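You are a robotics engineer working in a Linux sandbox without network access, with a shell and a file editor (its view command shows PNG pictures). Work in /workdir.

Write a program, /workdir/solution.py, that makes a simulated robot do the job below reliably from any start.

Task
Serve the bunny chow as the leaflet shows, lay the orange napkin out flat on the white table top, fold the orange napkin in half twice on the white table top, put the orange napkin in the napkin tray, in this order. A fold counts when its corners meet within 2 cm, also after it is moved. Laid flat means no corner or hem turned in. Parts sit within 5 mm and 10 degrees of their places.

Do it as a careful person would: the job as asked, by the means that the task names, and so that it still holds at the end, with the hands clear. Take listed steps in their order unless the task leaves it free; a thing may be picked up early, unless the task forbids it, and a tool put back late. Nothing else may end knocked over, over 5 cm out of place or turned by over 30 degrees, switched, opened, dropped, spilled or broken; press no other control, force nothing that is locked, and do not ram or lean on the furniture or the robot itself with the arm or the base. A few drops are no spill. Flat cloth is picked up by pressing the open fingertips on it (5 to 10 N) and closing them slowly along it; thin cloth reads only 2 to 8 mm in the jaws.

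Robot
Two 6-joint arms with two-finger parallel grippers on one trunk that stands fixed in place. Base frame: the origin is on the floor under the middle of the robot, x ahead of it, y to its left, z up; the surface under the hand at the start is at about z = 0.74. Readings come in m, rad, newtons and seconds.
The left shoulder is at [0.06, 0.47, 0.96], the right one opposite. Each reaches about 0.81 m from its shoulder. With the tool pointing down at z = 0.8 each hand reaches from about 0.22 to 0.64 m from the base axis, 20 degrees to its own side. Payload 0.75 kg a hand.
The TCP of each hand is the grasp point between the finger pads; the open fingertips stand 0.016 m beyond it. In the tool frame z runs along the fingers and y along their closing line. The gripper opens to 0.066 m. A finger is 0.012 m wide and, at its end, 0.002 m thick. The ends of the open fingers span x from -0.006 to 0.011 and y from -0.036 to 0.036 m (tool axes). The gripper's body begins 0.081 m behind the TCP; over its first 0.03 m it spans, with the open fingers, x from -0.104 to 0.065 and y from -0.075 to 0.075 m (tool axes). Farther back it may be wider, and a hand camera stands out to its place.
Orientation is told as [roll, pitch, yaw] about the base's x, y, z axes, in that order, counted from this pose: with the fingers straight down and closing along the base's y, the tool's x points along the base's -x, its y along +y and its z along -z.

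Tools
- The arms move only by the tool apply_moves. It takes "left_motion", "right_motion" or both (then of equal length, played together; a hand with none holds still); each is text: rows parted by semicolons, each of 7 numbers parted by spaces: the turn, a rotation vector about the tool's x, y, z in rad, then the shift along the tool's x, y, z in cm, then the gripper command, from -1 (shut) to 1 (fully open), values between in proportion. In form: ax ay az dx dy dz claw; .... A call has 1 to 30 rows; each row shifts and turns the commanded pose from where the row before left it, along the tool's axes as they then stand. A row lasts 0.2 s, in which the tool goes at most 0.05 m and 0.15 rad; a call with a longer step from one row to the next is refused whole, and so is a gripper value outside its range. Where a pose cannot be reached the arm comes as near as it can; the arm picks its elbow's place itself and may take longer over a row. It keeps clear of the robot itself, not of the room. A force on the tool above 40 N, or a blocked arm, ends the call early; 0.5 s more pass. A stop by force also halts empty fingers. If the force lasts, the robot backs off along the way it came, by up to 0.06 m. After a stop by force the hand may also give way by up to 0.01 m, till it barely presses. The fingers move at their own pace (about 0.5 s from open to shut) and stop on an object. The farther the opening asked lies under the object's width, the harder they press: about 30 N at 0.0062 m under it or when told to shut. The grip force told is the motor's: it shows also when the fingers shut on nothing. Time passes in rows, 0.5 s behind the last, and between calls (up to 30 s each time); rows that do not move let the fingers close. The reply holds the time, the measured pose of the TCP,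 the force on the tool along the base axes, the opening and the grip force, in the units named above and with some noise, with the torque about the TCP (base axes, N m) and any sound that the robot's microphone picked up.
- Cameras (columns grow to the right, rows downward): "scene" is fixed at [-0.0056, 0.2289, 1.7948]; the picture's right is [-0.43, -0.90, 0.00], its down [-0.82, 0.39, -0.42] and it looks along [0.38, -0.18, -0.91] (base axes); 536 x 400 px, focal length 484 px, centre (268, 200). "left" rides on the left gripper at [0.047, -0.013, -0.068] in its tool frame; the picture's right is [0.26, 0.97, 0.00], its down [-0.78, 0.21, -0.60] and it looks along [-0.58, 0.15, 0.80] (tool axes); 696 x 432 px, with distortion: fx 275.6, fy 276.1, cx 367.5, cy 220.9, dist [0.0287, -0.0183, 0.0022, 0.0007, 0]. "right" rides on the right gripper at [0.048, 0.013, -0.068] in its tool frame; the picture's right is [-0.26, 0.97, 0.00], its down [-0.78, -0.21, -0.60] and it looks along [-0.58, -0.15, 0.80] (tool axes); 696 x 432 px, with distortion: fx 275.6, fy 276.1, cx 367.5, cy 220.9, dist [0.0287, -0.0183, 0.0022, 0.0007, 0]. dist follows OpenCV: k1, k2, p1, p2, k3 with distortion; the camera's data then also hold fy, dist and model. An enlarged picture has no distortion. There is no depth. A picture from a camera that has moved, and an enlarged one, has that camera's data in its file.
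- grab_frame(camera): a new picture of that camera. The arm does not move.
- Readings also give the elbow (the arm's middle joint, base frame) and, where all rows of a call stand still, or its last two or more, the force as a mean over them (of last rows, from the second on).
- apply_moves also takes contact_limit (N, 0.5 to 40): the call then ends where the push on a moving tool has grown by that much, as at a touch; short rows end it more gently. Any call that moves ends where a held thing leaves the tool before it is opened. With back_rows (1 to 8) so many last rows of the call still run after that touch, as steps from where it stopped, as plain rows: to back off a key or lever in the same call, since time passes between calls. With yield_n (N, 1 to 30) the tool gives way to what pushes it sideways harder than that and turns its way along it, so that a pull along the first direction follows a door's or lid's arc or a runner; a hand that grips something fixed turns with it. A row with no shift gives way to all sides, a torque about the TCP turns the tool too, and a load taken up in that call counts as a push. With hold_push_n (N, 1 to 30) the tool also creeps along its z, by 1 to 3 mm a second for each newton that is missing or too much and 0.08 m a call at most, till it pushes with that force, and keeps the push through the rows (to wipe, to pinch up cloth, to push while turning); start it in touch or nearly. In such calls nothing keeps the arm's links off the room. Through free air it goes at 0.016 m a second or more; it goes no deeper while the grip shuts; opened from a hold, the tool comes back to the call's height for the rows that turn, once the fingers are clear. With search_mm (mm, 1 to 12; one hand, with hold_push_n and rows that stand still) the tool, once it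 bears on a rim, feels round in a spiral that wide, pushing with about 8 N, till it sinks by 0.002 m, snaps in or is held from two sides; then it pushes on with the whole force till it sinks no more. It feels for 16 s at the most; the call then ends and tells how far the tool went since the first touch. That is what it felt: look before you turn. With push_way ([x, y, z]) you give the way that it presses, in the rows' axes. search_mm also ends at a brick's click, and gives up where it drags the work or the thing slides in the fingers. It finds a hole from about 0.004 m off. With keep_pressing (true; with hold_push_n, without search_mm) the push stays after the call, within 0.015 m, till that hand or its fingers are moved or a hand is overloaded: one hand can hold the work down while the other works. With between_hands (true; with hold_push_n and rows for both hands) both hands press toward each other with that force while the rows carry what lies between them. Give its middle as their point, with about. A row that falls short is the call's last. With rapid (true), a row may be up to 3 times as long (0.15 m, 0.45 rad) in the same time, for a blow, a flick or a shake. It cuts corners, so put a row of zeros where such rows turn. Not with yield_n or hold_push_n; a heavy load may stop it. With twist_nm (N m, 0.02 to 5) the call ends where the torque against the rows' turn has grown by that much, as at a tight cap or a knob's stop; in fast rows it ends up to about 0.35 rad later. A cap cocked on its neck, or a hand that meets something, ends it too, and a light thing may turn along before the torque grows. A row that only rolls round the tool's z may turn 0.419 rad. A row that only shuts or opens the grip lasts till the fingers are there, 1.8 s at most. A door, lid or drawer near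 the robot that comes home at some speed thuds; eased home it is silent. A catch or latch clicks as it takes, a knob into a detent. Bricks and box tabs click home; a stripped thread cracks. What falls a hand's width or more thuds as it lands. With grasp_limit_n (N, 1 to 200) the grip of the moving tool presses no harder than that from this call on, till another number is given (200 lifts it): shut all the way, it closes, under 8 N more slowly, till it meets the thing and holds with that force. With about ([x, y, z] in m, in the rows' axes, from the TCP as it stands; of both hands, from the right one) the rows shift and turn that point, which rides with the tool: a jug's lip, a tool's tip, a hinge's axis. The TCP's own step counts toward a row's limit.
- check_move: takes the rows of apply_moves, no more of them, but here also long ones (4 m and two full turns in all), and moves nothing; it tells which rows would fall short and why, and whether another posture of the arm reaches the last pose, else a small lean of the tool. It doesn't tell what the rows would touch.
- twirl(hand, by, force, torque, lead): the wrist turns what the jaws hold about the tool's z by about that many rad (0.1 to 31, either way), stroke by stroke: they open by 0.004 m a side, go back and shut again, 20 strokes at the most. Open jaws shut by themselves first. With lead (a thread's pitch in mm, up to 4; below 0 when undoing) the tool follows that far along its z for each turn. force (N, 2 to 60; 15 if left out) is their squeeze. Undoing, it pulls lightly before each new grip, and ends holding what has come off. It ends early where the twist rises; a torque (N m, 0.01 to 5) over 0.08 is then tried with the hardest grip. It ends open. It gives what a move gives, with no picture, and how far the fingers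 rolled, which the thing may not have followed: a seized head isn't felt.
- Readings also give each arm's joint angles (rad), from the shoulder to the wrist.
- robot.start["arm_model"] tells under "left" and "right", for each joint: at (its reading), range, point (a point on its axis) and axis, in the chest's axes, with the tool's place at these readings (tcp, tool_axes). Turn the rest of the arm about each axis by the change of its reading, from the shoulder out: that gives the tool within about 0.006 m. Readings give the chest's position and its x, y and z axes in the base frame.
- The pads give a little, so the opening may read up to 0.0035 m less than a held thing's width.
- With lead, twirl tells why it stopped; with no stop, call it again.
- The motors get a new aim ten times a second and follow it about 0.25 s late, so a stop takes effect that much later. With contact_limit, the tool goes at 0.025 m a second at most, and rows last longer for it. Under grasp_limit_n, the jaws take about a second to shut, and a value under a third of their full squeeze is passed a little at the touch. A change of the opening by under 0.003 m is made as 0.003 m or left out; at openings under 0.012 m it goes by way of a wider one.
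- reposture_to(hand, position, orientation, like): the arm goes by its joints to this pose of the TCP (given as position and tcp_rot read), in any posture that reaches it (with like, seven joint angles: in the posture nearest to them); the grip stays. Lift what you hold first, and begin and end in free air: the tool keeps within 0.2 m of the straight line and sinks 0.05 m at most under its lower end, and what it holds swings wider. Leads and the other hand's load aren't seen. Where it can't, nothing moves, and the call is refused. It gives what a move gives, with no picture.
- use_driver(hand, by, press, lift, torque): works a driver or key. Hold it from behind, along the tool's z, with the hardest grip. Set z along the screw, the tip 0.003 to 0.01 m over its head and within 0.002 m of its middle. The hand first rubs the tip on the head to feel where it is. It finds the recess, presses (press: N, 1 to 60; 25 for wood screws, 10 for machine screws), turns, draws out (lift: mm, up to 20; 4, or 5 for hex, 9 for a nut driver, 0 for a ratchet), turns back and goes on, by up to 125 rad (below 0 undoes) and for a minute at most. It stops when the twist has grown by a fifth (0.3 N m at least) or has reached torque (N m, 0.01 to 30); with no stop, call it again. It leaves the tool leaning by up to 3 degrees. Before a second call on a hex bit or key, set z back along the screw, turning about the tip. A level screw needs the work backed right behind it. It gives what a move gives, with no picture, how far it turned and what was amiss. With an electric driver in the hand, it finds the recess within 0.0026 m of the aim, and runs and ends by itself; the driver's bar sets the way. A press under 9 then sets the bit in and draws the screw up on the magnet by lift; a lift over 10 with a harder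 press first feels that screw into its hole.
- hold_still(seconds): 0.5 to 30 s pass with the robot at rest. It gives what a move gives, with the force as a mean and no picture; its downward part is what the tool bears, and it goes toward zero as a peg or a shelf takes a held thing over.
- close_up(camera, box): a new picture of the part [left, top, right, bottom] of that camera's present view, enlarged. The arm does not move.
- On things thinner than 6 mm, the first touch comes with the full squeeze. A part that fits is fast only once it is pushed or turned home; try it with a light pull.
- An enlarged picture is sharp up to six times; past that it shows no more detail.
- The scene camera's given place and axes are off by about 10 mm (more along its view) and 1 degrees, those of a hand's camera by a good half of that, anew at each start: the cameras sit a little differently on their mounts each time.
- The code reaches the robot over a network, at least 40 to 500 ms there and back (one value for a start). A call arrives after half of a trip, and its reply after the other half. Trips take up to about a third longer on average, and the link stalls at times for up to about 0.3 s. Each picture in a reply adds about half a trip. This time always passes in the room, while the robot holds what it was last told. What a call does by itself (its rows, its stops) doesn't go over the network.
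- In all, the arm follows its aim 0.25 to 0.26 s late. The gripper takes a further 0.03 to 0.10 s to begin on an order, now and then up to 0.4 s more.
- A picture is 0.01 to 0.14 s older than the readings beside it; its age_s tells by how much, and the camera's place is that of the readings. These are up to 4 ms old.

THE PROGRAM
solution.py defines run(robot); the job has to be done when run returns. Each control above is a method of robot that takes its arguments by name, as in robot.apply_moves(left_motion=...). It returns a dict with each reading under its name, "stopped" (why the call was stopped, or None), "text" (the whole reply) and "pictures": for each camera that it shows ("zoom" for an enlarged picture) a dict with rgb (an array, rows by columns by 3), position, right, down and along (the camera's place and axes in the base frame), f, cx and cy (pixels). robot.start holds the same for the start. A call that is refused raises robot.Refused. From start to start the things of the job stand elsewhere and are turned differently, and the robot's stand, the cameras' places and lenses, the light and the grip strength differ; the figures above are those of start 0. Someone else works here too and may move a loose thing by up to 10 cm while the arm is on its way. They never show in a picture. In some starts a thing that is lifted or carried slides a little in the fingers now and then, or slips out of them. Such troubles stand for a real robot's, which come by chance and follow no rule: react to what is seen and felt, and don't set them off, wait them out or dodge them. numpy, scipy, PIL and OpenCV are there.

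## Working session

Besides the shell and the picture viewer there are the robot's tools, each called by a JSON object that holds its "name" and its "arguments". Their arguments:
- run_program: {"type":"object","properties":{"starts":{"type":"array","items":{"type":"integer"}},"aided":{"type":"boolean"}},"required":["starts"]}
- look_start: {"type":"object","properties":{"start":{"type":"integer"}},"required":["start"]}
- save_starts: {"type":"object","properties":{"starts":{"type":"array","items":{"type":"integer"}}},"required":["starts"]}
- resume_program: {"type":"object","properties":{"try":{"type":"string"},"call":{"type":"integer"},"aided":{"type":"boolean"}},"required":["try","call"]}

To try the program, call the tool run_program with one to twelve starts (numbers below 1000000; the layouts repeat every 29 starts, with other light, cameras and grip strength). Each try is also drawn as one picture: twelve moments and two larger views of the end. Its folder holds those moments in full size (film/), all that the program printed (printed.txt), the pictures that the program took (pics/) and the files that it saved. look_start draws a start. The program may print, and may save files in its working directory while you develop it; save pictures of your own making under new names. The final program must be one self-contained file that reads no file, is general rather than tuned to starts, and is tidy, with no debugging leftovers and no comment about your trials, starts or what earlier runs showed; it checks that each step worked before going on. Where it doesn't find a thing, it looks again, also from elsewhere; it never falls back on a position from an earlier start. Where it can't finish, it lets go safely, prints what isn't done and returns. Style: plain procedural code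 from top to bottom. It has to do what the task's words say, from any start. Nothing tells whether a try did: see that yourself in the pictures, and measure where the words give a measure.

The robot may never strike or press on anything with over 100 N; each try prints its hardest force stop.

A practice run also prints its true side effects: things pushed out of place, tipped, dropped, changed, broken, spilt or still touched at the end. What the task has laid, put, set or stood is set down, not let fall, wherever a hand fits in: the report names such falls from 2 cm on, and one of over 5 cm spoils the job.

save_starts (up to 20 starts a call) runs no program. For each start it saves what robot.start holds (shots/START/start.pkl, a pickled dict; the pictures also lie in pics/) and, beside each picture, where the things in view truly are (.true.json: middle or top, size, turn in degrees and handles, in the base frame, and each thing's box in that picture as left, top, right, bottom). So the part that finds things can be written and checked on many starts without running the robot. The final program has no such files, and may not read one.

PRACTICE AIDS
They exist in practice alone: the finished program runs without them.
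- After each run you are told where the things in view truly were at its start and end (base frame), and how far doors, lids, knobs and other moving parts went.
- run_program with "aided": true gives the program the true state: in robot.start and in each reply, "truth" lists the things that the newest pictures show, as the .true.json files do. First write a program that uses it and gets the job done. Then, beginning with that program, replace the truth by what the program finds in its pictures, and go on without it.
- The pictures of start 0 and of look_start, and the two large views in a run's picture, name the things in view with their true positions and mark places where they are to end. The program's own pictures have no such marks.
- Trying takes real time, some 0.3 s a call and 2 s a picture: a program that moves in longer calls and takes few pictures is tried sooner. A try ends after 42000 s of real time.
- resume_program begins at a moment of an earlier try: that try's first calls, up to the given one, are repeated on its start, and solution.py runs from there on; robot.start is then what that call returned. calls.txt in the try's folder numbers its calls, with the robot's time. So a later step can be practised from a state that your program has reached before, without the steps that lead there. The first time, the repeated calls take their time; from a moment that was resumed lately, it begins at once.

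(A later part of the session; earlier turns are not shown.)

```bash
cd /workdir && cat src/p8_fold.py src/p9_run.py
```

```text
# ---------------------------------------------------------------- folding

# The napkin is pinched along its middle and lifted, so that its halves hang together; then it is laid down, crease first.
# The way down, for one layer and for two: how far the fingertips have gone on, their height, and the hand's tilt.
LAYING = {1: np.array([(0.0, 0.162, 0.15), (0.006, 0.148, 0.18), (0.045, 0.133, 0.25), (0.075, 0.108, 0.33),
                       (0.11, 0.075, 0.45), (0.15, 0.03, 0.6), (0.18, 0.012, 0.65)]),
          2: np.array([(0.0, 0.15, 0.34), (0.012, 0.132, 0.35), (0.04, 0.119, 0.38), (0.07, 0.108, 0.41), (0.1, 0.092, 0.365),
                       (0.128, 0.064, 0.335), (0.152, 0.034, 0.305), (0.17, 0.012, 0.29)])}
HANGING_FREE = 0.166
ENTERING = np.array([(-0.132, 0.03, 0.4), (-0.118, 0.065, 0.35), (-0.08, 0.08, 0.35), (0.0, 0.062, 0.45), (0.04, 0.042, 0.55), (0.062, 0.026, 0.6)])
LEAVING = np.array([(0.016, 0.02, -0.08), (0.018, 0.06, -0.35)])
TRAY_LEVEL = 0.011
# The woven stripes: their spacing, and how far the first two lie from the narrow and from the wide margin's hem.
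STRIPE = 0.0339
MARGINS = (0.007, 0.016, 0.041, 0.05)
RIDGE = {1: 0.044, 2: 0.048}
NIP = (0.0015, 0.0014)
ASTRIDE = 0.034
# For two layers and for four: how far a tidy fold may be off its size, what share of its rectangle it may leave bare, and its highest hump.
TIDY = {2: (0.011, 0.062, 0.0095), 4: (0.0065, 0.054, 0.0135)}


def tipped(pose, forward, angle):
    """This pose, with the hand leaning over in this direction."""
    angles = Rotation.from_matrix(spin(angle * np.r_[-forward[1], forward[0], 0.0]) @ attitude(pose) @ DOWN).as_euler("xyz")
    return np.r_[pose[:3], pose[3:] + wrap(angles - pose[3:])]


def route_of(grip, forward, steps):
    """The poses of a hand that goes from this grip through these steps of [ahead, height, tilt]."""
    return np.array([tipped(grip + np.r_[ahead * forward, height, 0, 0, 0], forward, tilt) for ahead, height, tilt in steps])


def route_cost(hand, route, skip=()):
    return awkwardness(hand, np.array(route), np.full(len(route), 0.024), ["heap", *skip]).sum()


def stripe_offsets(views):
    """How far the middle of the spread napkin lies from its middle stripe, ahead and to the left: it is towards the wider margin."""
    corners, offsets = spread_corners(views)[:, :2], []
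    paleness = [np.where(view["free"], -view["hue"][..., 1], np.nan) for view in views]
    for sides in ([[0, 3], [1, 2]], [[0, 1], [3, 2]]):
        hems = np.linspace(corners[sides][:, 0], corners[sides][:, 1], 60)
        hems = JOB["cloth"][length(hems[..., None, :] - JOB["cloth"]).argmin(-1)]
        inward = unit(hems[:, ::-1] - hems)
        pale = [np.nanmean(from_above(views, paleness, at_height(hems + inset * inward, TABLE + 0.002)), 0) for inset in MARGINS]
        wide = (pale[1] + pale[3] - pale[0] - pale[2]) @ [1, -1]
        print('   stripes', (pale[1] + pale[3] - pale[0] - pale[2]).round(2), end='')  #D
        offsets.append(np.sign(wide) * (MARGINS[1] - MARGINS[0]) / 2)
    return offsets


def middle_of_side(views, hand, side, offset):
    """Measure the side of the napkin that this hand is to take, given as [x, y, direction].  Gives it anew, at the hem beside
    the middle of the cloth on top, and the length of cloth that a ridge has already taken up there; None if it is not there."""
    along, inward = np.arange(-0.095, 0.0955, 0.001), np.arange(-0.025, 0.065, 0.001)
    points = at_height(laid(combinations(along, -SIDE[hand] * inward), side), TABLE + 0.002).reshape(len(along), -1, 3)
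    like = from_above(views, [likeness(view, "cloth") for view in views], points)
    flanks = like[np.abs(np.abs(along) - 0.03) < 0.012]
    if np.isnan(flanks).all(0).any():
        return np.r_[side[:3], 0.0]
    hem = inward[0] + 0.001 * (1 - np.nanmean(flanks, 0)).sum()
    if abs(hem) > 0.022:
        return None
    paleness = from_above(views, [-view["hue"][..., 1] for view in views], points)
    paleness = np.where(like > 0.5, paleness, np.nan)[:, (inward > hem + 0.006) & (inward < hem + 0.036)]
    paleness = ndimage.gaussian_filter1d(np.nan_to_num(paleness - np.nanmean(paleness)).mean(1), 2.0)
    guesses = combinations(np.arange(-0.02, 0.0205, 0.001), np.arange(0.0, 0.032, 0.002))
    stripes = guesses[:, :1] - offset + STRIPE * np.arange(-2, 3) - guesses[:, 1:] / 2 * np.sign(np.arange(-2, 3))
    scores = np.interp(stripes, along, paleness) @ [0.5, 1, 0.7, 1, 0.5] - 10 * np.abs(guesses[:, 0])
    ahead, taken = guesses[scores.argmax()]
    print('   middle', hand, 'ahead %.0f taken %.0f hem %.0f score %.2f' % (ahead * 1e3, taken * 1e3, hem * 1e3, scores.max()))  #D
    return np.r_[laid([ahead, -SIDE[hand] * hem], side), side[2], taken]


def draw_down(routes):
    """Let the napkin hang at the second poses of these routes, and draw it down through the others."""
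    glide({hand: route[:2] for hand, route in routes.items()}, pace=0.015)
    stack('   hang')  #D
    glide({hand: route[2:-3] for hand, route in routes.items()}, pace=0.015)
    glide({hand: route[-3:] for hand, route in routes.items()}, pace=0.012)


def ease_down(routes):
    """Like draw_down, but in exact steps, which keep the hands level and the crease taut."""
    glide({hand: [route[0], raised(route[1], 0.02)] for hand, route in routes.items()}, pace=0.015)
    stack('   hang')  #D
    for poses in zip(*(route[1:] for route in routes.values())):
        creep(dict(zip(routes, poses)), pace=0.012)


def leave_crease(routes, forward):
    """At the end of these routes, let go of the napkin's crease and slip the fingers off it."""
    stack('   low %s %s' % ([round((where(h)[2] - TABLE) * 1e3) for h in routes], [gap(h) for h in routes]))  #D
    set_opening(routes, 0.02, 2)
    glide({hand: route_of(route[-1], forward, LEAVING) for hand, route in routes.items()}, pace=0.012)
    for hand in routes:
        renew_aim(hand)
    stack('   off')  #D
    JOB["cloth"] = np.mean([route[-1, :2] for route in routes.values()], 0) - 0.055 * forward + circle(0.1)
    JOB["crease"] = heading(forward)


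def ridge_pose(hand, point, yaw, layers):
    """A hand, leaning outward, with its fingers closing along this direction.  Over the narrow strip its long side is turned outward."""
    facing, lean = (1, -0.15) if layers == 1 else (-1, 0.17)
    return unwound(hand, [*point, TABLE, 0.0, lean, yaw - facing * SIDE[hand] * np.pi / 2])


def ridge_grips(sides, layers):
    """The poses in which the hands pinch a ridge that runs between the middles of these sides."""
    yaw, insets = heading(sides["left"][:2] - sides["right"][:2]) - np.pi / 2, (0.018 if layers == 1 else 0.012, 0.018)
    return {hand: ridge_pose(hand, laid([0.0, -SIDE[hand] * inset], sides[hand]), yaw, layers) for hand, inset in zip(HANDS, insets)}


def nip():
    """Close the fingers on a ridge of two layers only until they just hold it: a hard squeeze drives the layers apart.  True if both hands hold it."""
    for widths in ((0.0085, 0.0085), NIP):
        play({hand: [np.r_[raised(ARM[hand]["goal"], 0.0001 * step), width] for step in (1, 0, 1, 0)] for hand, width in zip(HANDS, widths)})
        print(' nip', ['%.1f/%.0f' % (gap(h) * 1e3, JOB['reply'][h + '_grasp_force']) for h in HANDS], end='')  #D
    print()  #D
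    return holds(HANDS)


def pinch(grips, sides, layers):
    """Gather the cloth into a ridge at these grips, ease off the table and close the fingers.  True if all hands hold it."""
    span = RIDGE[layers]
    gather(grips, {hand: max(span - sides[hand][3], 0.022) for hand in grips}, dict.fromkeys(grips, span / 2 - 0.008))
    creep({hand: raised(where(hand), 0.002) for hand in grips})
    return shut(grips) if layers == 1 else nip()


def take_middles(views, sides, layers):
    """Pinch the napkin at the middles of these sides.  Gives the grips, and whether they hold.
    Where two hems lie a little askew on each other, the pinch is set between their middles."""
    offset = JOB["offsets"][layers - 1]
    top = middle_of_side(views, "right", sides["right"], offset)
    lag = np.clip(own_frame(sides["right"], top)[0] - 0.001, -0.004, 0.004) if layers == 2 and top is not None else 0.0
    hover(ridge_grips(sides, layers))
    ends('start')  #D
    seen = {hand: middle_of_side([look(hand)], hand, sides[hand], offset) for hand in HANDS}
    if any(side is None for side in seen.values()):
        return None, False
    seen["right"][:2] -= lag * way(seen["right"][2])
    grips = ridge_grips(seen, layers)
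    print('   lag %.0f' % (lag * 1e3))  #D
    return grips, pinch(grips, seen, layers)


def reach_of_ends(hand, yaw):
    """How far behind and ahead of this hand the ends of the napkin lie on the table."""
    view, place = look(hand), np.r_[where(hand)[:2], yaw]
    along, outward = np.arange(0.06, 0.16, 0.001), np.arange(-0.03, 0.012, 0.002)
    points = at_height(laid(combinations(np.r_[-along, along], SIDE[hand] * outward), place), TABLE + 0.002).reshape(2 * len(along), -1, 3)
    like = np.nan_to_num(from_above([view], [likeness(view, "cloth")], points)).reshape(2, len(along), -1)
    return np.percentile(((like > 0.5) * along[:, None]).max(1), 80, axis=1)


def holds_one_layer(hand):
    """True if the ridge in this hand is too thin for two layers, allowing for how it is squeezed."""
    return gap(hand) + 2e-5 * min(JOB["reply"][hand + "_grasp_force"], 20) < 0.00262


def unevenness(grips, layers):
    """Lift the pinched napkin a little.  Under 1 if all its layers are held, and drawn in alike from both ends."""
    starts = {hand: np.r_[where(hand)[:2], grips[hand][2:]] for hand in HANDS}
    for height in (0.035, 0.045):
        creep({hand: raised(starts[hand], height) for hand in HANDS}, pace=0.012)
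    yaw = heading(starts["left"][:2] - starts["right"][:2]) - np.pi / 2
    JOB['tag'] = 'lifted'  #D
    reaches = np.array([reach_of_ends(hand, yaw) for hand in HANDS])
    JOB['tag'] = None; judge(reaches, yaw)  #D
    # At the crease, on the left, the inner layer may follow without being held.
    missed = layers == 2 and (holds_one_layer("right") or (holds_one_layer("left") and reaches[0].sum() > 0.2475))
    if missed or max(map(gap, HANDS)) > 0.008:
        return 9.0
    return max(np.abs(reaches - 0.119).max() / (0.012 - 0.0015 * layers), np.abs(np.diff(reaches)).max() / (0.013 / layers))


def laying_routes(aside, layers):
    """For each hand, its way down towards the robot, about so far to the left.  The narrow strip is laid as near as there is room."""
    span, plans = hands_span() + (0.002 if layers == 1 else 0.001), []
    farthest = np.clip(JOB["spot"][0] + 0.15, 0.515, 0.53)
    for hang in [(farthest, aside)] if layers == 1 else combinations([0.485, 0.5, farthest], [0.0, -0.02]):
        routes = {hand: route_of(ridge_pose(hand, np.add(hang, [0.0, SIDE[hand] * span / 2]), 0.0, layers), way(np.pi), LAYING[layers]) for hand in HANDS}
        room = min(clearance(route, hand_points(0.024), ["heap"]).min() for route in routes.values())
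        wound = max(np.abs(joints_for(hand, route)[:, 5]).max() for hand, route in routes.items())
        plans.append((min(room, routes["left"][-1, 0] - JOB["edge"] - 0.04, 0.2 * (3.01 - wound), 0.004), routes))
    print('   room', [round(p[0] * 1e3) for p in plans])  #D
    return max(plans, key=lambda plan: plan[0])[1]


def fold(views, layers, tolerance):
    """Both hands take the middles of the sides of the napkin that these pictures show, lift it, and lay it down towards the robot.
    False if they do not hold it or if it comes up too unevenly; it is then set down again."""
    corners = spread_corners(views)
    sides = {hand: np.r_[(near + far) / 2, heading(far - near)] for hand, (near, far) in zip(HANDS, corners[[[1, 0], [2, 3]], :2])}
    stack('FOLD %d' % layers, -way(sides['left'][2]))  #D
    grips, held = take_middles(views, sides, layers)
    ends('pinched')  #D
    if not held or unevenness(grips, layers) > tolerance or not holds(HANDS):
        if grips:
            smooth_down(grips)
        return False
    routes = {hand: np.vstack([raised(np.r_[where(hand)[:2], grips[hand][2:]], HANGING_FREE), route])
              for hand, route in laying_routes(np.clip(corners[:, 1].mean(), -0.02, JOB["spot"][1]), layers).items()}
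    if layers == 1:
        draw_down(routes)
    else:
        # Four layers hang closer together once they have lain on each other.
        ease_down(routes)
        stack('   first')  #D
        glide({hand: raised(route[[-3, -5]], 0.02) for hand, route in routes.items()}, pace=0.02)
        ease_down({hand: np.vstack([raised(route[2], 0.03), route[1:]]) for hand, route in routes.items()})
    leave_crease(routes, way(np.pi))
    return True


def smooth_strip():
    """Draw the once folded napkin straight.  Gives the pictures in which it is seen to lie flat on its place, or None."""
    for pulls in range(6):
        views = see_napkin()
        if views is None or not 0.3 < cloth_share() < 0.6:
            return None
        corners = spread_corners(views)
        stack('STRIP share %.3f %s %s' % (cloth_share(), corners[:, 3].round(2), (side_lengths(corners) * 1e3).round())); topmap('strip', views, cloth_box()[:2], marks=corners[:, :2])  #D
        if is_astray(-np.pi / 2):
            shift_napkin(-np.pi / 2, -np.pi / 2)
        elif side_lengths(corners)[2] > 0.286 - 0.002 * pulls:
            return views
        else:
            tighten(corners, 0.328, pulls % 2)
    return None


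def open_fold():
    """If the napkin lies folded once, open it: with its hems turned to the far side, lift it by the corners of its upper layer."""
    for skim in (0.006, 0.005, 0.008, 0.004, 0.007):
        views = see_napkin()
        if views is None or not 0.35 < cloth_share() < 0.62:
            return
        corners = spread_corners(views)
        if np.ptp(corners[:, 0]) > np.ptp(corners[:, 1]):
            shift_napkin(-np.pi / 2, 0.0)
        elif take_corners(dict(left=corners[0], right=corners[3]), 1, skim):
            return hang_and_lay(HANDS, 1)


def relief(views):
    """A map of the napkin's heights above its flat parts, from the way its stripes shift between two pictures; NaN beside it."""
    step, heights = 0.001, np.arange(-0.005, 0.028, 0.001)
    points = grid(JOB["cloth"].min(0) - 0.01, JOB["cloth"].max(0) + 0.01, step)
    images = [np.where(cv2.erode(np.nan_to_num(likeness(view, "cloth")), np.ones((3, 3))) > 0.5, view["hue"][..., 1], np.nan) for view in views]
    matches = []
    for height in heights:
        first, second = (np.nan_to_num(ndimage.gaussian_filter1d(sample(image, project(view, at_height(points, TABLE + height))), 1.5, order=1, truncate=2))
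                         for view, image in zip(views, images))
        product, energy = (cv2.blur(image, (round(STRIPE / step), 7)) for image in (2 * first * second, first ** 2 + second ** 2))
        matches.append(product / (energy + 2e-4))
    found = np.where(np.max(matches, 0) > 0.6, heights[np.argmax(matches, 0)], np.nan)
    return found - np.nanpercentile(found, 30)


def untidiness(layers):
    """Look at the napkin.  Under 1 if it lies as a clean, flat rectangle of so many layers.
    A corner that falls short under the others sticks out at the side, or its slack shows as a hump."""
    JOB['tag'] = 'L%d' % layers  #D
    if see_napkin() is None:
        return 9.0
    sizes = np.sort(cv2.minAreaRect((JOB["cloth"] * 1000).astype(np.float32))[1]) / 1000
    excess = sizes - NAPKIN / np.array([2, layers / 2])
    unfilled = 1 - cloth_share() * NAPKIN ** 2 / sizes.prod()
    JOB['tag'] = 'relief%d' % layers  #D
    views = [look_at(hand, cloth_box()[:2] - [0.025, 0.0], 0.33, 0.45) for hand in HANDS]
    hump = np.nanpercentile(relief(views), 99.5)
    report(layers, views, excess, unfilled, hump)  #D
    return (np.array([np.abs(excess).max(), unfilled, hump]) / TIDY[layers]).max()


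def carry_route(crease, across):
    """The grip on the middle of a crease, given as [x, y, the way out], and the route from there into the tray."""
    tilt, inset, goal = 0.5, 0.008, PLACE["tray"]
    grip = unwound("left", [*laid([-inset, 0.0], crease), TABLE, 0.0, 0.0, crease[2] + across])
    entry = crease[2] + wrap(goal[2] - crease[2], np.pi / 2)
    route = route_of(np.r_[goal[:2], grip[2:5], grip[5] + entry - crease[2]], way(entry), ENTERING)
    route[:2, :2] += np.outer([1.0, 0.7], grip[:2] - route[0, :2])
    return np.vstack([raised(tipped(grip, way(crease[2]), tilt), ASTRIDE / 2 * np.sin(tilt)), route])


def folded_place():
    """The middle of the folded napkin, and the way that its last crease faces."""
    box = cloth_box()
    return np.r_[box[:2], JOB["crease"] + wrap(box[2] - JOB["crease"], np.pi / 2)]


def plan_entry():
    """Where the napkin is to lie beside the tray, and how the hand is turned against its crease."""
    start, plans = folded_place(), []
    for entry, across in combinations(PLACE["tray"][2] + np.arange(4) * np.pi / 2, [-np.pi / 2, np.pi / 2]):
        place = np.r_[PLACE["tray"][:2] - 0.235 * way(entry), start[2] + wrap(entry - start[2])]
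        route = carry_route(np.r_[laid([0.074, 0.0], place), entry], across)
        cost = route_cost("left", route, ["tray"]) + 100 * (np.abs(route[:, 5] - bearing("left", route)).max() > 2.8)
        cost += 100 * (laid(rounded(0.074, 0.074, 0.0), place)[:, 0].min() < JOB["edge"] + 0.01) + 100 * (np.sin(entry) < 0.25)
        plans.append((cost + 20 * length(place[:2] - start[:2]), place, across))
    print('   carry costs', [round(p[0]) for p in plans], PLACE['tray'])  #D
    return min(plans, key=lambda plan: plan[0])[1:]


def slide_folded(start, end):
    """Under the left hand's open fingertips, turn the folded napkin and slide it to this place."""
    turned = np.r_[start[:2] - max(own_frame(end, start[:2])[0], 0.0) * way(end[2]), end[2]]
    places = np.vstack([np.linspace(start, turned, 5), np.linspace(turned, end, int(length(end[:2] - turned[:2]) / 0.04) + 2)[1:]])
    plans = []
    for twist, aside in combinations(np.arange(4) * np.pi / 2, [0.0, -0.025]):
        poses = [cloth_pose("left", laid([-0.005, aside], place), 0.004, place[2] + twist, OPENING) for place in places]
        wound = np.abs(np.diff([pose[5] for pose, _ in poses])).max() > 1.5
        plans.append((sum(cost for _, cost in poses) + 1000 * wound - 40 * aside, [{"left": pose} for pose, _ in poses]))
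    print('   slide costs', [round(p[0]) for p in plans], start, end)  #D
    slide(min(plans, key=lambda plan: plan[0])[1], OPENING)
    JOB.update(cloth=end[:2] + circle(0.07), crease=end[2])


def see_crease():
    """Look at the folded napkin.  Gives the middle of its last crease as [x, y, the way out], or None."""
    views = see_napkin()
    if views is None:
        return None
    place = folded_place()
    ahead, aside = own_frame(place, JOB["cloth"]).T
    middle = (aside[ahead > 0.03].min() + aside[ahead > 0.03].max()) / 2
    rel('BESIDE'); topmap('beside', views, place[:2], .16)  #D
    return np.r_[laid([ahead[np.abs(aside - middle) < 0.02].max(), middle], place), place[2]]


def draw_by_crease(place, across):
    """Slide the folded napkin to this place, take it by its last crease and draw it into the tray.  True if it was taken."""
    for _ in range(5):
        start = folded_place()
        if length(start[:2] - place[:2]) > 0.02 or abs(wrap(start[2] - place[2])) > 0.25:
            slide_folded(start, np.r_[place[:2], start[2] + wrap(place[2] - start[2])])
        crease = see_crease()
        if crease is None:
            return False
        print('   beside', ((folded_place() - place) * 1e3).round())  #D
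        if length(folded_place()[:2] - place[:2]) > 0.02:
            continue
        grip, *route = carry_route(crease, across)
        hover({"left": grip})
        glide({"left": raised(grip, 0.04)}, pace=0.015, opening=ASTRIDE)
        lower({"left": grip}, [0.022, 0.01, 0.003])
        press(["left"], 3.0, 0.006)
        if shut(["left"]):
            stack('   gripped')  #D
            draw_down({"left": np.array(route)})
            leave_crease({"left": np.array(route)}, way(place[2]))
            return True
        lift_off(["left"])
    return False


def see_in_tray():
    """Look into the tray.  Gives the outline of the napkin there, or None."""
    views = [look_at("left", PLACE["tray"][:2] + [ahead, 0.0], 0.33) for ahead in (0.02, -0.06)]
    measure(views[1], "tray", 0.0)
    points = at_height(grid(PLACE["tray"][:2] - 0.18, PLACE["tray"][:2] + 0.18, 0.002), TABLE + TRAY_LEVEL)
    JOB["cloth"] = largest_piece(np.nan_to_num(from_above(views, [likeness(view, "cloth on wood") for view in views], points)) > 0.5, points)
    topmap('tray', views, PLACE['tray'], .16, marks=[] if JOB['cloth'] is None else JOB['cloth'][::15]); rel('TRAY')  #D
    return JOB["cloth"]


def square_in_tray():
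    """Slide the napkin under two fingertips until it lies within the tray's rim.  True once it is seen to."""
    for tries_left in (3, 2, 1, 0):
        if see_in_tray() is None:
            return False
        box, reach = cloth_box(), np.abs(own_frame(PLACE["tray"], JOB["cloth"])).max()
        print('   in tray', own_frame(PLACE['tray'], box[:2]).round(3), np.degrees(wrap(PLACE["tray"][2] - box[2], np.pi / 2)).round(), reach.round(3))  #D
        if reach < 0.092 or not tries_left:
            return reach < 0.1
        start = np.r_[at_height(box, TABLE + TRAY_LEVEL), 0.0, 0.0, 0.0]
        end = np.r_[at_height(PLACE["tray"], TABLE + TRAY_LEVEL), 0.0, 0.0, wrap(PLACE["tray"][2] - box[2], np.pi / 2)]
        slide([{"left": pose} for pose in np.linspace(start, end, 3)], OPENING)


def put_in_tray():
    """Slide the folded napkin to the tray's side and draw it in over the rim.  True once it is seen to lie within."""
    measure(look_at("left", PLACE["tray"], 0.3), "tray", 0.14)
    return draw_by_crease(*plan_entry()) and square_in_tray()


# ---------------------------------------------------------------- the job

NAPKIN_STEPS = ("napkin laid flat", "first fold", "second fold", "napkin in the tray")


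def serve_all():
    """Look over the table and put the parts on the board in the leaflet's order.  True if all sit there."""
    views = survey(0.0) or survey(0.03) or survey(-0.04)
    if not views:
        return False
    find_things(views[:6])
    JOB["home"] = PLACE["board"].copy()
    if not all(name in PLACE or look_for(name) for name in SEATS):
        return False
    draw_out_board()
    for name in SEATS:
        JOB['tag'] = name  #D
        if not serve(name):
            return False
        JOB["done"].append(name)
    checkpoint('served')  #D
    return True


def leniency():
    """How untidy a fold may be and yet stay; else it is opened and made anew.  The demands ease as the time for that runs out."""
    return np.interp(time_left(), [200.0, 600.0], [3.0, 1.0])


def fold_once():
    """Spread the napkin and fold it in half.  True once it is seen to lie so."""
    for tolerance in (1.0, 1.2, 1.5, 2.0, 2.0):
        views = lay_flat()
        if views is None:
            return False
        JOB["done"].append("napkin laid flat")
        JOB["offsets"] = stripe_offsets(views)
        checkpoint('flat')  #D
        if fold(views, 1, tolerance):
            return untidiness(2) < leniency()
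    return False


def fold_again():
    """Turn the once folded napkin a quarter round, its crease to the left, and fold it in half.  True once it is seen to lie so."""
    shift_napkin(0.0, -np.pi / 2)
    for tolerance in (1.0, 1.0, 1.0, 1.1, 1.1, 1.2):
        views = smooth_strip()
        if views is None:
            return False
        checkpoint('turned')  #D
        if fold(views, 2, tolerance):
            return untidiness(4) < leniency()
    return False


def fold_twice():
    """Spread the napkin and fold it twice, anew until both folds are tidy.  True once they are."""
    while time_left() > 0:
        if fold_once():
            JOB["done"].append("first fold")
            if fold_again():
                JOB["done"].append("second fold")
                return True
        if time_left() > 0:
            JOB["done"] = list(SEATS)
            open_fold()
    return False


def do_napkin():
    JOB["spot"] = napkin_spot()
    print('NAPKIN spot', JOB['spot'], JOB['edge'], PLACE.get('leaflet'), PLACE['tray'])  #D
    make_room()
    checkpoint('room')  #D
    if fold_twice():
        checkpoint('f2')  #D
        if put_in_tray():
            JOB["done"].append("napkin in the tray")
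        checkpoint('tray')  #D
    if slide_board(JOB["home"]):
        JOB["done"].append("board back in its place")


def clear_hands():
    """Set down whatever a hand still holds, and take both hands out of the way."""
    for hand in HANDS:
        if ARM[hand]["opening"] == 0 and holds([hand]):
            pose = where(hand)
            glide({hand: raised(pose, TABLE + 0.005 - pose[2])}, pace=0.01, contact_limit=12)
            let_go(hand, gap(hand) + 0.012)
    for hand in HANDS:
        park(hand)


def run(robot):
    begin(robot)
    JOB.update(dice=np.random.default_rng(0), brushes=0)
    try:
        for hand in HANDS:
            renew_aim(hand)
        if serve_all():
            do_napkin()
    except (robot.Refused, ValueError) as trouble:
        import traceback; say(traceback.format_exc())  #D
        print("Stopped:", trouble)
    clear_hands()
    missing = [step for step in (*SEATS, *NAPKIN_STEPS, "board back in its place") if step not in JOB["done"]]
    if missing:
        print("Not done:", ", ".join(missing))
```

```bash
cd /workdir && cat dev_hooks.py; cat ex.py e70.py e84.py; cat t82.py; nproc
```

```text
# ---- development hooks
import pickle as _pk, time as _time, copy as _copy, os as _os
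np.set_printoptions(precision=4, suppress=True, linewidth=170)
_LOG = []
_DEV = dict(calls=0, n=0, truth={})
_mv = make_view
def make_view(hand, picture):
    v = _mv(hand, picture)
    _LOG.append(dict(hand=hand, picture=picture, reply={k: x for k, x in JOB['reply'].items() if k != 'pictures'}, arm=_copy.deepcopy(ARM), place=_copy.deepcopy(PLACE), level=dict(LEVEL), tag=JOB.get('tag'), truth=_copy.deepcopy(_DEV['truth']), call=_DEV['calls']))
    v['n'] = len(_LOG) - 1
    return v
class _Proxy:
    def __init__(s, r):
        s.r = r; s.start = r.start; s.Refused = r.Refused; s.note(r.start)
    def note(s, reply):
        for t in reply.get('truth', []): _DEV['truth'][t['name']] = t
    def __getattr__(s, k):
        f = getattr(s.r, k)
        def g(**a):
            r = f(**a); _DEV['calls'] += 1; s.note(r)
            if k == 'apply_moves' and (r['stopped'] or any(' hand' in q for q in r)): print('   [%d] stop:' % _DEV['calls'], (r['stopped'] or '')[11:70], [(q[:5], r[q][7:80]) for q in r if ' hand out' in q])
            return r
        return g
_begin = begin
def begin(robot):
    _begin(_Proxy(robot))
def truth(name):
    for k, t in _DEV['truth'].items():
        if name in k and 'centre' in t: return t
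def checkpoint(tag):
    print('checkpoint', tag, 'call', _DEV['calls'], 'time', JOB['reply']['time'])
    _pk.dump(dict(arm=ARM, place=PLACE, level=LEVEL, dev=_DEV, job={k: v for k, v in JOB.items() if k != 'robot'}), open('ck_%s.pkl' % tag, 'wb'))
def restore(robot, run, tag):
    d = _pk.load(open('/workdir/runs/%s/ck_%s.pkl' % (run, tag), 'rb'))
    ARM.update(d['arm']); [a.setdefault('trail', TRAIL.copy()) for a in ARM.values()]; PLACE.update(d['place']); LEVEL.update(d.get('level', {})); JOB.update(d['job']); _DEV.update(d['dev']); JOB['robot'] = _Proxy(robot)
def dump():
    _pk.dump(dict(log=_LOG, jl=_JL, arm=ARM, place=PLACE, start=JOB['robot'].start, job={k: v for k, v in JOB.items() if k not in ('robot', 'reply')}), open('log.pkl', 'wb'))
def st(tag='', hands=HANDS):
    r = JOB['reply']
    print(tag, 't', r['time'], *['%s %s F%s gap %.4f g%.0f' % (h[0], where(h).round(4), r[h + '_wrist_force'], gap(h), r[h + '_grasp_force']) for h in hands])
def snap(name, cam='scene', at=None, rad=0.3):
    r = JOB['robot']
    if cam == 'scene' and at is not None:
        if 'scene' not in _DEV: _DEV['scene'] = {k: v for k, v in r.grab_frame(camera='scene')['pictures']['scene'].items() if k != 'rgb'}
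        p = _DEV['scene']; l = (np.asarray(at) - p['position']) @ camera_axes(p); u, v = l[:2] / l[2] * p['f'] + [p['cx'], p['cy']]; s = rad * p['f'] / l[2]
        p = r.close_up(camera='scene', box=[int(max(0, u - s * 1.34)), int(max(0, v - s)), int(min(536, u + s * 1.34)), int(min(400, v + s))])['pictures']['zoom']
    elif cam == 'scene': p = r.grab_frame(camera=cam)['pictures'][cam]
    else: p = r.grab_frame(camera=cam)['pictures'][cam]; make_view(cam, p)
    _DEV['n'] += 1
    cv2.imwrite('x%02d_%s.png' % (_DEV['n'], name), p['rgb'][..., ::-1])
def nap(tag=''):
    n = truth('orange napkin'); C = np.array(n['own_corners'])
    print(tag, 'nap', n['own_corners'], n['lies_open'], n['top_z'], np.round([np.linalg.norm(C[a] - C[(a + 1) % 4]) for a in range(4)], 3), {k: v for k, v in n.items() if k not in ('own_corners', 'lies_open', 'top_z', 'box', 'name', 'corners', 'centre')}); return C
def topmap(name, views, c, rad=.22, marks=()):
    pts = at_height(grid(np.asarray(c[:2]) - rad, np.asarray(c[:2]) + rad, rad / 320), TABLE)
    im = np.dstack([from_above(views, [np.where(v['free'], v['rgb'][..., k] / v['white'][k] * 200, np.nan).astype(np.float32) for v in views], pts) for k in (2, 1, 0)])
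    im = np.ascontiguousarray(np.clip(np.nan_to_num(im), 0, 255).astype(np.uint8)[::-1, ::-1])
    px = lambda p: (int((c[1] + rad - p[1]) * 320 / rad), int((c[0] + rad - p[0]) * 320 / rad))
    for x in np.arange(0, .9, .1):
        for y in np.arange(-.7, .8, .1): cv2.drawMarker(im, px((x, y)), (255, 0, 0), 0, 7)
    cv2.putText(im, '%.2f %.2f' % tuple(c[:2]), (500, 630), 0, .6, (255, 0, 0), 2)
    t = truth('orange napkin')
    for i, p in enumerate(t['own_corners'] if t else []): cv2.circle(im, px(p), 3, (0, 255, 0), -1); cv2.putText(im, str(i), px(p), 0, .6, (0, 160, 0), 2)
    for p in marks: cv2.circle(im, px(p), 5, (255, 0, 255), 1)
    _DEV['n'] += 1; cv2.imwrite('x%02d_%s.png' % (_DEV['n'], name), im)
_NM={'loaf':'curry','plug':'plug','spoon':'spoon','chutney':'chutney','carrot':'carrot','raita':'raita'}
def seat_truth(n):
    b,t=truth('board'),truth(_NM[n]);B=np.r_[b['centre'][:2],np.radians(b['yaw'])]
    print('   TRUE',n,((own_frame(B,np.array(t['centre']))-SEATS[n][:2])*1e3).round(1),'yaw',round(np.degrees(wrap(np.radians(t['yaw'])-B[2],PERIOD.get(n,1e-9)))),'tilt',t['tilt'],t['foot_top_z'])
_JL = []
_play0 = play
def play(paths, **o):
    q0 = {h: (inverse(h, *ARM[h]['aim']), read_joints(h)) for h in paths}
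    cm = {h: joints_for(h, np.asarray(p)[:, :6]) + ARM[h]['lead'] for h, p in paths.items()}
    r = _play0(paths, **o)
    for h in paths: _JL.append(dict(hand=h, c0=q0[h][0], q0=q0[h][1], cmd=cm[h], q=read_joints(h), ok=r, o=o, call=_DEV['calls'], tag=JOB.get('tag'), F=JOB['reply'][h + '_wrist_force'], gap=gap(h)))
    return r
import builtins as _b
def say(*a): _b.print(*a); print(*a)
def print(*a, **k):
    with open('dev.txt', 'a') as f: _b.print(*a, **k, file=f)
def aim_truth(view, name, hold):
    t = truth(_NM[name]); tip, tool = view['tool']; mid = tip + tool @ (hold[0] + hold[1] @ [0, 0, SIZE[name][3] / 2])
    base = truth('curry') if name == 'plug' else truth('board'); est = PLACE['loaf' if name == 'plug' else 'board']
    if t and base: print('   EST-TRUE held', ((mid - t['centre']) * 1e3).round(1), 'base', ((est[:2] - base['centre'][:2]) * 1e3).round(1), 'yaw %.0f' % np.degrees(where(view['hand'])[5]))
def sidemap(view, points, ahead, hem):
    im = np.dstack([from_above([view], [np.where(view['free'], view['rgb'][..., k] / view['white'][k] * 200, np.nan).astype(np.float32)], points) for k in (2, 1, 0)])
    im = cv2.resize(np.clip(np.nan_to_num(im), 0, 255).astype(np.uint8), None, fx=3, fy=3)
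    for a in ahead: cv2.drawMarker(im, (int((hem + .025) * 3000), int((a + .095) * 3000)), (255, 0, 0), 0, 15, 2)
    _DEV['n'] += 1; cv2.imwrite('x%02d_side.png' % _DEV['n'], im[::-1])
def resume(robot, base, tag):
    restore(robot, base + '_' + _os.getcwd().split('_')[-1], tag); _DEV['n'] = 0
def nap(tag=''):
    n = truth('orange napkin'); C = np.array(n['own_corners'])
    print(tag, ' '.join('%d,%d,%d' % (c[0] * 1e3, c[1] * 1e3, round(c[2] * 1e3 - 740)) for c in C), 'open', n['lies_open'], 'top', round(n['top_z'] * 1e3 - 740), 'd01,12,23,30,02,13', [int(round(1000*np.linalg.norm(C[a] - C[b]))) for a,b in ((0,1),(1,2),(2,3),(3,0),(0,2),(1,3))]); return C
def top(name='top'):
    vs=see_napkin();nap(name);Q=spread_corners(vs);topmap(name,vs,cloth_box()[:2],marks=Q[:,:2]);print('   Q',Q[:,3].round(2),(length(Q[:,:2]-np.roll(Q[:,:2],1,0))*1e3).round(),'area %.3f'%(cv2.contourArea((JOB['cloth']*1e3).astype(np.float32))/298**2));return vs,Q
def RUN(): return int(_os.getcwd().split('/')[-1][:3])
def rel(tag=''):
    n=truth('orange napkin');C=np.array(n['own_corners']);D=length(C[:,None]-C[None])
    u=unit(C[:,:2].mean(0)-np.array(n['centre'][:2]));a=heading(u)+np.pi/4;R=(C-C[3]);R[:,:2]=np.c_[R[:,:2]@way(a),R[:,:2]@way(a+np.pi/2)]
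    print(tag,'max %d'%round(D.max()*1e3),'rel',' '.join('%d,%d,%d'%tuple(np.round(r*1e3)) for r in R[:3]),'c3',(C[3]*1e3-[0,0,740]).round(),'open',n['lies_open'],'top',round(n['top_z']*1e3-740))
def meet(tag,fw=None):
    """each lifted corner less the corner that it is to meet: ahead, to the left, up"""
    n=truth('orange napkin');C=np.array(n['own_corners'])
    if fw is not None:
        o=np.argsort(C[:,:2]@fw);lf=np.array([-fw[1],fw[0]]);P=[(i,[j for j in o[2:] if (i-j)%2][0] if length(C[o[0]]-C[o[1]])<.1 else min(o[2:],key=lambda j:abs((C[j]-C[i])[:2]@lf))) for i in sorted(o[:2],key=lambda i:-C[i,1] if length(C[o[0]]-C[o[1]])>.1 else C[i,2])]
        _DEV['meet']=(fw,lf,P);nap(tag);return
    fw,lf,P=_DEV['meet']
    print(tag,' '.join('%d>%d: %d,%d,%d'%(i,j,round((C[i]-C[j])[:2]@fw*1e3),round((C[i]-C[j])[:2]@lf*1e3),round((C[i]-C[j])[2]*1e3)) for i,j in P),'open',n['lies_open'],'top',round(n['top_z']*1e3-740))
def stack(tag, d=None):
    """corners less the lowest one: along d, to the left, up"""
    n=truth('orange napkin');C=np.array(n['own_corners'])
    if d is not None:
        a=C[:,:2]@d;o=np.argsort(-a);lf=np.array([-d[1],d[0]])
        if min(length(C[i]-C[j]) for i in range(4) for j in range(i))>.15:
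            o=sorted(o[:2],key=lambda i:-C[i,:2]@lf);P=[(min((j for j in range(4) if j not in o),key=lambda j:abs((C[j]-C[i])[:2]@lf)),i) for i in o]
        else:
            tb=max(o[:2],key=lambda i:i in _DEV['tops']);lb=o[0]+o[1]-tb;ta=[i for i in _DEV['tops'] if i!=tb][0];la=6-tb-lb-ta;P=[(lb,tb),(la,tb),(ta,tb)]
        if len(P)==2: _DEV['tops']=[p[0] for p in P]
        _DEV['stack']=(d,lf,P)
    d,lf,P=_DEV['stack'];D=length(C[:,None]-C[None])
    print(tag,' '.join('%d>%d: %d,%d,%d'%(i,j,round((C[i]-C[j])[:2]@d*1e3),round((C[i]-C[j])[:2]@lf*1e3),round((C[i]-C[j])[2]*1e3)) for i,j in P),'| z',round(C[P[0][1],2]*1e3-740),'top',round(n['top_z']*1e3-740),'max %d'%round(D.max()*1e3) if len(P)==3 else '')
def side(tag,target,yaw,hand='left',r=0.05,dist=.075):
    travel(hand,unwound(hand,np.r_[target[:2]-dist*way(yaw),.80,0,-.65,yaw]),OPENING)
    v=look(hand);u=project(v,np.array([target]))[0];s=r*276/length(v['eye']-target)
    p=JOB['robot'].close_up(camera=hand,box=[int(max(0,u[0]-s*1.6)),int(max(0,u[1]-s)),int(min(696,u[0]+s*1.6)),int(min(432,u[1]+s))])['pictures']['zoom']
    _DEV['n']+=1;cv2.imwrite('x%02d_%s.png'%(_DEV['n'],tag),p['rgb'][...,::-1])
def lax():
    _lil=globals()['lies_in_layers']
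    def lies(layers):
        global spread_corners
        sc=spread_corners;got=[]
        def keep(v): got.append(sc(v));return got[-1]
        spread_corners=keep
        try: r=_lil(layers)
        finally: spread_corners=sc
        if r is None: print('   CHECK',layers,'BAD')
        return got[-1] if got else None
    globals()['lies_in_layers']=lies
def zoom(tag,hand='right',r=.035):
    v=look(hand);t=where(hand)[:3]+[0,0,.006];u=project(v,np.array([t]))[0];s=r*276/length(v['eye']-t)
    p=JOB['robot'].close_up(camera=hand,box=[int(max(0,u[0]-s*1.3)),int(max(0,u[1]-s)),int(min(696,u[0]+s*1.3)),int(min(432,u[1]+s))])['pictures']['zoom']
    _DEV['n']+=1;cv2.imwrite('x%02d_%s.png'%(_DEV['n'],tag),p['rgb'][...,::-1])
def ends(tag):
    n=truth('orange napkin');C=np.array(n['own_corners']);d,lf,P=_DEV['stack'];o=[P[0][1],P[0][0],P[2][0],P[1][0]] if len(P)==3 else [P[0][1],P[0][0],P[1][1],P[1][0]]
    if tag=='start': _DEV['C0']=C;return
    D=(C-_DEV['C0'])*1e3
    print('  ',tag,' '.join('%d: %d,%d'%(i,round(-D[i,:2]@d),round(-D[i,:2]@lf)) for i in o),'top',round(n['top_z']*1e3-740))
_ck=checkpoint
def checkpoint(tag):
    n=_DEV.setdefault('cks',{});n[tag]=n.get(tag,0)+1;_ck(tag if n[tag]==1 else '%s%d'%(tag,n[tag]))
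def ends(tag):
    n=truth('orange napkin');C=np.array(n['own_corners']);d,lf,Q=_DEV['stack']
    if len(Q)<3: return
    o=[Q[0][1],Q[0][0],Q[2][0],Q[1][0]]
    if tag=='start': _DEV['C0']=C;return
    D=(C-_DEV['C0'])*1e3;a=-D[o,:2]@d;b=-D[o,:2]@lf
    print('  ',tag,'U %.0f L %.0f shift %.0f/%.0f y %.0f,%.0f'%(a[0]-a[2],a[1]-a[3],(a[0]+a[2])/2,(a[1]+a[3])/2,b[0],b[2]),'top',round(n['top_z']*1e3-740))
def START(): return int(_os.getcwd().split('start')[-1])
def judge(reaches,yaw):
    C=np.array(truth('orange napkin')['own_corners']);d,lf,Q=_DEV['stack']
    if len(Q)==3:
        o=[Q[0][1],Q[2][0],Q[0][0],Q[1][0]];r=own_frame(np.r_[where('right')[:2],yaw],C[o])*1e3;r[::2,0]*=-1
        ok=abs(r[0,0]-r[1,0])<16 and abs(r[2,0]-r[3,0])<22 and np.abs(r[:2,0]-r[2:,0]).max()<17
    else:
        o=[Q[1][1],Q[1][0],Q[0][1],Q[0][0]];r=np.vstack([own_frame(np.r_[where(h)[:2],yaw],C[o[2*i:2*i+2]]) for i,h in enumerate(HANDS)])*1e3;r[::2,0]*=-1
        ok=abs(r[0,0]-r[1,0])<20 and abs(r[2,0]-r[3,0])<20
    print('LIFTED',len(Q)-1,'seen',(reaches*1e3).round().astype(int).tolist(),'true',r[:,0].round().astype(int),r[:,1].round().astype(int),'h',[round((where(h)[2]-TABLE)*1e3) for h in HANDS],[gap(h) for h in HANDS],ok)
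    _DEV['att']=_DEV.get('att',0)+(len(Q)==3)
    return holds(HANDS) and (ok or _DEV['att']>=3)
_run=run
def run(robot):
    try: _run(robot)
    finally:
        print('END',JOB['done'],JOB['reply']['time'])
        for n in JOB['done'][:6]: seat_truth(n)
        dump()
def report(layers,views,excess,unfilled,hump):
    JOB['tag']=None;n=truth('orange napkin');C=np.array(n['own_corners']);D=length(C[:,None]-C[None])
    bad=D.max() if layers==4 else np.sort(D,1)[:,1].max()
    print('CHECK',layers,'true %d top %d'%(round(bad*1e3),round(n['top_z']*1e3-740)),'excess',(excess*1e3).round(),'unfilled %.3f hump %.0f'%(unfilled,hump*1e3))
    if layers==4: rel('F2')
    topmap('L%d'%layers,views[1:],cloth_box()[:2])
_dump=dump
def dump():
    _LOG[:]=[e for e in _LOG if e['tag'] in ('L2','L4','relief2','relief4','lifted')][-30:];_JL.clear();JOB['robot'].start=None;_dump()

_srv=serve
def serve(name):
    r=_srv(name)
    if not r: say('SERVE FAILED',name)
    return r or name=='spoon'
_ease=ease_down
def ease_down(routes):
    _ease(routes);stack('   laid %s'%[round(gap(h)*1e4) for h in HANDS])
TIME_ALLOWED=1050.
def leniency(): return 1.0
_ss=smooth_strip
def smooth_strip(): return _ss() if time_left()>60 else None
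_of=open_fold
def open_fold():
    global TIME_ALLOWED
    if time_left()>150: _of()
    else: TIME_ALLOWED=0
def put_in_tray(): return False
_sb=slide_board
def slide_board(t): return _sb(t) if 'room' not in _DEV['cks'] else False
def clear_hands(): pass
import glob,re,sys
for f in sorted(glob.glob('runs/%s_*/dev.txt'%sys.argv[1]),key=lambda f:int(f.split('start')[1].split('/')[0])%29):
    if len(sys.argv)>2 and f.split('start')[1].split('/')[0] not in sys.argv[2:]: continue
    print('\n==',f[5:-8],end='')
    for l in open(f):
        m=re.match(r'LAY share ([\d.]+) slack (-?\d+) side (\d+) \[(.*?)\](.*)',l)
        if m:
            z=re.findall(r'-?\d+,-?\d+,(-?\d+) ',m[5]+' ')[:4];d=re.search(r'\[(.*)\]',m[5])
            print('\n',m[1][1:],m[2],m[3],''.join('%d'%min(9,float(x)*10) for x in m[4].split()),'z'+','.join(z),d[1].replace(' ','') if d else '',end='')
        elif l.startswith('   pair'): print(' |pair',l.split()[1],len(re.findall('left|right',l)),'FLIP'*('True' in l),end='')
        elif l.startswith('   span'): print(' sp',l.split()[1][2:5],end='')
        elif l.startswith('   stroke'): print(' stroke',end='')
        elif l.startswith('   unroll'): print(' unr',end='')
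        elif l.startswith('   brush'): print(' BRUSH',end='')
        elif 'stop:' in l: print(' STOP',end='')
        elif 'no corner' in l: print(' nc',end='')
        elif 'checkpoint flat' in l: print(' FLAT',l.split()[-1],end='')
print()
2
```

```bash
cd /workdir && python3 t82.py 201 94 123 97 126 103 132 107 136
```

```text
== 201_start94
 .320 232 112 8080 z1,0,1,1 96,85,226,141,136,227 |pair 1 2  stroke
 .446 164 116 4000 z1,1,3,0 74,214,258,153,233,219 |pair 1 2  stroke
 .685 114 192 0008 z1,45,4,1 131,271,276,197,313,281 |pair -1 2  stroke
 .755 112 217 0808 z1,1,5,1 164,287,276,225,353,310
 .781 108 232 0808 z1,1,6,1 187,284,277,216,361,311
 .860 37 249 0498 z1,1,5,1 239,293,282,222,356,371 unr unr
 .929 19 260 0598 z1,1,5,1 278,295,279,225,369,390
 .944 16 264 0697 z1,1,5,1 284,296,281,233,370,400 BRUSH
 .895 26 270 0898 z1,1,5,1 281,288,273,270,385,400
 .902 22 272 0897 z1,1,5,1 282,290,274,269,387,401 |pair 1 2 FLIP nc sp 224
 .779 41 220 8568 z1,1,7,1 287,214,264,179,354,320
 .720 64 222 8078 z1,1,7,2 282,208,272,177,332,342 |pair 1 2  sp 235
 .799 49 246 8080 z5,1,4,10 264,266,284,237,380,363
== 201_start123
 .319 232 111 8070 z1,0,1,1 96,85,226,141,136,227 |pair 1 2  stroke
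 .455 160 120 4000 z1,1,3,0 92,216,258,151,236,233 |pair 1 2  stroke
 .664 125 184 0008 z1,33,4,1 102,262,277,192,312,247 |pair 1 2  nc sp 218
 .917 24 275 0998 z1,1,5,1 288,276,278,278,408,383
 .946 7 282 4998 z1,1,6,1 291,289,280,279,406,399
 .939 9 278 0998 z1,1,6,1 290,288,279,278,403,400 BRUSH
 .878 31 271 0997 z1,1,6,1 279,284,274,269,382,400
 .884 28 274 0998 z1,1,5,1 279,285,274,269,385,398
 .945 8 279 0997 z1,1,1,1 291,293,281,280,412,397 BRUSH
 .914 15 280 0998 z1,1,1,1 284,293,278,275,399,400 |pair -1 2 FLIP sp 230
 .819 43 242 5098 z11,5,3,10 288,231,283,192,348,361
 .809 51 240 8797 z6,6,4,12 287,234,284,196,331,381
 .784 36 230 9688 z2,7,3,12 285,234,285,180,347,355 |pair -1 2  nc sp 228
 .832 30 260 9668 z8,3,1,2 287,262,254,264,392,361
 .921 25 274 9498 z8,3,2,12 290,288,270,274,413,379
== 201_start97
 .286 221 115 0080 z1,15,1,0 67,95,202,103,140,163 |pair 1 2  stroke
 .358 213 128 0090 z1,13,1,1 70,157,251,121,205,177 |pair 1 2  nc sp 212
 .862 48 245 4994 z1,1,6,0 290,266,258,250,404,345
 .926 17 268 0897 z1,2,1,1 290,289,277,270,401,394
 .932 14 277 0997 z1,1,1,1 289,290,281,274,402,400 unr unr
 .939 13 279 0897 z1,2,1,1 291,292,282,274,403,402 BRUSH
 .889 28 267 0997 z1,1,1,1 285,285,279,270,388,403
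 .896 27 276 0896 z1,2,1,8 283,288,284,272,389,408
 .949 11 289 0998 z1,2,1,7 292,293,288,286,416,404 BRUSH
 .943 8 290 6998 z1,1,1,7 290,291,290,288,405,415 FLAT 826.5 STOP
== 201_start126
 .285 223 118 0080 z1,15,1,0 67,95,202,103,140,163 |pair 1 2  stroke
 .358 213 130 0080 z1,12,1,1 70,156,251,121,205,176 |pair 1 2  nc sp 219
 .876 54 238 0996 z1,1,4,1 289,278,254,224,409,321
 .871 36 245 0997 z1,2,4,1 282,283,253,218,388,339
 .879 32 246 0897 z1,2,4,1 281,285,253,220,389,340 unr unr
 .889 34 247 0897 z1,2,3,1 285,284,250,224,393,339
 .870 26 236 4887 z1,2,4,1 282,284,250,216,387,337
 .911 35 250 0997 z1,2,3,1 289,290,258,226,408,335 |pair -1 2  sp 228
 .839 72 251 0978 z4,2,4,1 275,261,252,218,399,303
 .864 54 259 0867 z2,1,4,1 268,277,249,225,395,319
 .848 66 253 0858 z1,1,4,1 256,276,244,221,392,306 unr unr
 .883 62 258 0907 z2,1,4,1 271,278,246,227,399,314
 .845 49 255 0968 z2,10,4,1 264,278,241,223,386,319 |pair 1 2  nc sp 201
 .884 45 240 0685 z1,23,3,0 277,270,257,225,382,341
== 201_start103
 .362 199 120 4090 z1,18,1,1 65,124,219,137,160,190 |pair 1 2  stroke
 .441 176 112 0490 z1,11,1,1 86,171,239,155,230,203 |pair -1 2  stroke
 .562 168 166 0008 z1,1,1,1 148,180,277,181,297,240 |pair 1 2  stroke
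 .457 179 114 0490 z1,1,1,1 148,180,217,157,298,179 |pair 1 1  sp ne
 .319 149 84 0507 z1,20,1,1 80,269,276,72,345,34 |pair 1 2  sp 222
 .372 149 129 0607 z1,3,1,3 138,251,251,123,342,18 |pair 1 2  sp 248
 .365 102 60 0600 z1,3,1,2 128,263,260,120,372,20 |pair 1 2  sp 238
 .650 125 175 0085 z1,1,1,1 235,199,258,136,383,168 |pair -1 2  nc sp 181
 .810 50 253 6880 z9,1,10,11 266,266,270,235,381,352
== 201_start132
 .361 188 102 4090 z1,18,1,1 65,124,219,137,160,190 |pair 1 2  stroke
 .451 176 108 0490 z1,6,2,1 93,162,241,154,233,202 |pair 1 2  sp 198
 .893 38 265 0998 z1,1,7,1 290,277,258,278,406,373
 .899 21 253 0896 z1,1,7,13 288,284,263,269,394,385
 .864 25 246 4998 z1,1,7,13 284,283,264,259,386,384 unr unr
 .900 21 264 0997 z1,1,6,8 285,284,266,274,390,394
 .894 23 260 0996 z1,1,7,9 284,285,270,269,389,394
 .938 20 268 0998 z1,1,4,8 291,294,275,276,411,392 BRUSH
 .853 23 272 0998 z1,1,5,12 283,285,266,266,389,389 |pair -1 2 FLIP sp 232
 .821 45 239 7095 z9,2,4,10 275,203,278,200,353,332
 .767 57 229 8795 z9,2,4,12 274,191,277,207,332,348 |pair -1 2  nc sp 235
 .871 24 262 8488 z5,1,4,10 287,261,289,261,387,391
 .934 12 285 7789 z3,2,4,10 292,283,290,278,399,409
 .951 4 288 8788 z4,1,6,10 294,290,289,282,409,409 FLAT 1061.1
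== 201_start107
 .297 224 121 4009 z0,29,1,2 87,123,198,110,160,182 |pair 1 2 
 .318 207 119 0076 z1,29,1,2 105,98,195,115,156,195 |pair 1 2  sp 141
 .535 171 188 0890 z1,1,2,1 184,236,217,102,318,143 |pair -1 2  sp 168
 .735 72 216 4057 z1,1,3,1 223,191,272,180,290,325 |pair 1 2  sp 232
 .714 59 202 8885 z1,1,17,1 289,165,253,187,345,298 |pair -1 2  sp 228
 .755 67 225 0598 z1,2,10,1 290,178,261,199,339,327
 .753 61 222 0796 z1,2,8,1 288,168,253,219,323,340 |pair 1 1  STOP sp ne
 .466 175 125 8004 z1,3,25,1 236,210,154,109,50,331 |pair 1 2  nc sp 201
 .565 145 167 9000 z6,8,15,1 193,241,187,143,180,325 |pair 1 1  sp ne
 .406 168 48 5050 z1,1,8,17 190,155,189,153,323,123 |pair -1 2  nc nc sp 132
 .760 85 186 6405 z1,1,1,1 244,284,240,118,331,270
 .843 41 196 7546 z1,1,1,1 283,291,256,158,368,315
 .806 48 196 7576 z1,1,1,1 275,284,249,160,355,317 |pair 1 2  sp 228
 .872 48 243 6077 z1,1,1,1 279,282,252,238,383,358
== 201_start136
 .297 223 120 4009 z0,29,1,2 87,123,198,110,160,182 |pair 1 2 
 .322 202 120 0084 z1,28,8,2 108,89,199,117,156,198 |pair 1 2  sp 152
 .493 171 157 0497 z7,1,14,1 92,275,226,84,309,98 |pair -1 2  stroke
 .486 173 154 0597 z9,1,10,1 90,264,224,82,302,100 |pair 1 1  sp ne
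 .599 173 179 0860 z1,1,1,1 208,216,227,154,84,331 |pair -1 2  STOP sp 204
 .823 45 230 9798 z1,1,1,2 290,203,277,287,349,394
 .808 34 238 9798 z1,1,1,2 290,203,279,289,365,382
 .885 23 251 8898 z1,1,1,3 297,215,288,298,359,411 unr unr
 .894 23 249 9898 z1,1,1,3 295,223,288,298,366,410
 .862 19 257 8798 z1,1,1,3 295,228,285,292,378,397 |pair 1 1  sp ne
 .425 154 80 4000 z1,0,9,3 202,180,182,182,363,48 |pair 1 2  stroke
 .408 146 146 0060 z2,1,9,3 196,186,186,161,329,46 |pair 1 1  sp ne
 .422 131 135 0050 z12,1,7,3 218,178,164,214,374,37 |pair 1 2  nc sp 229
```

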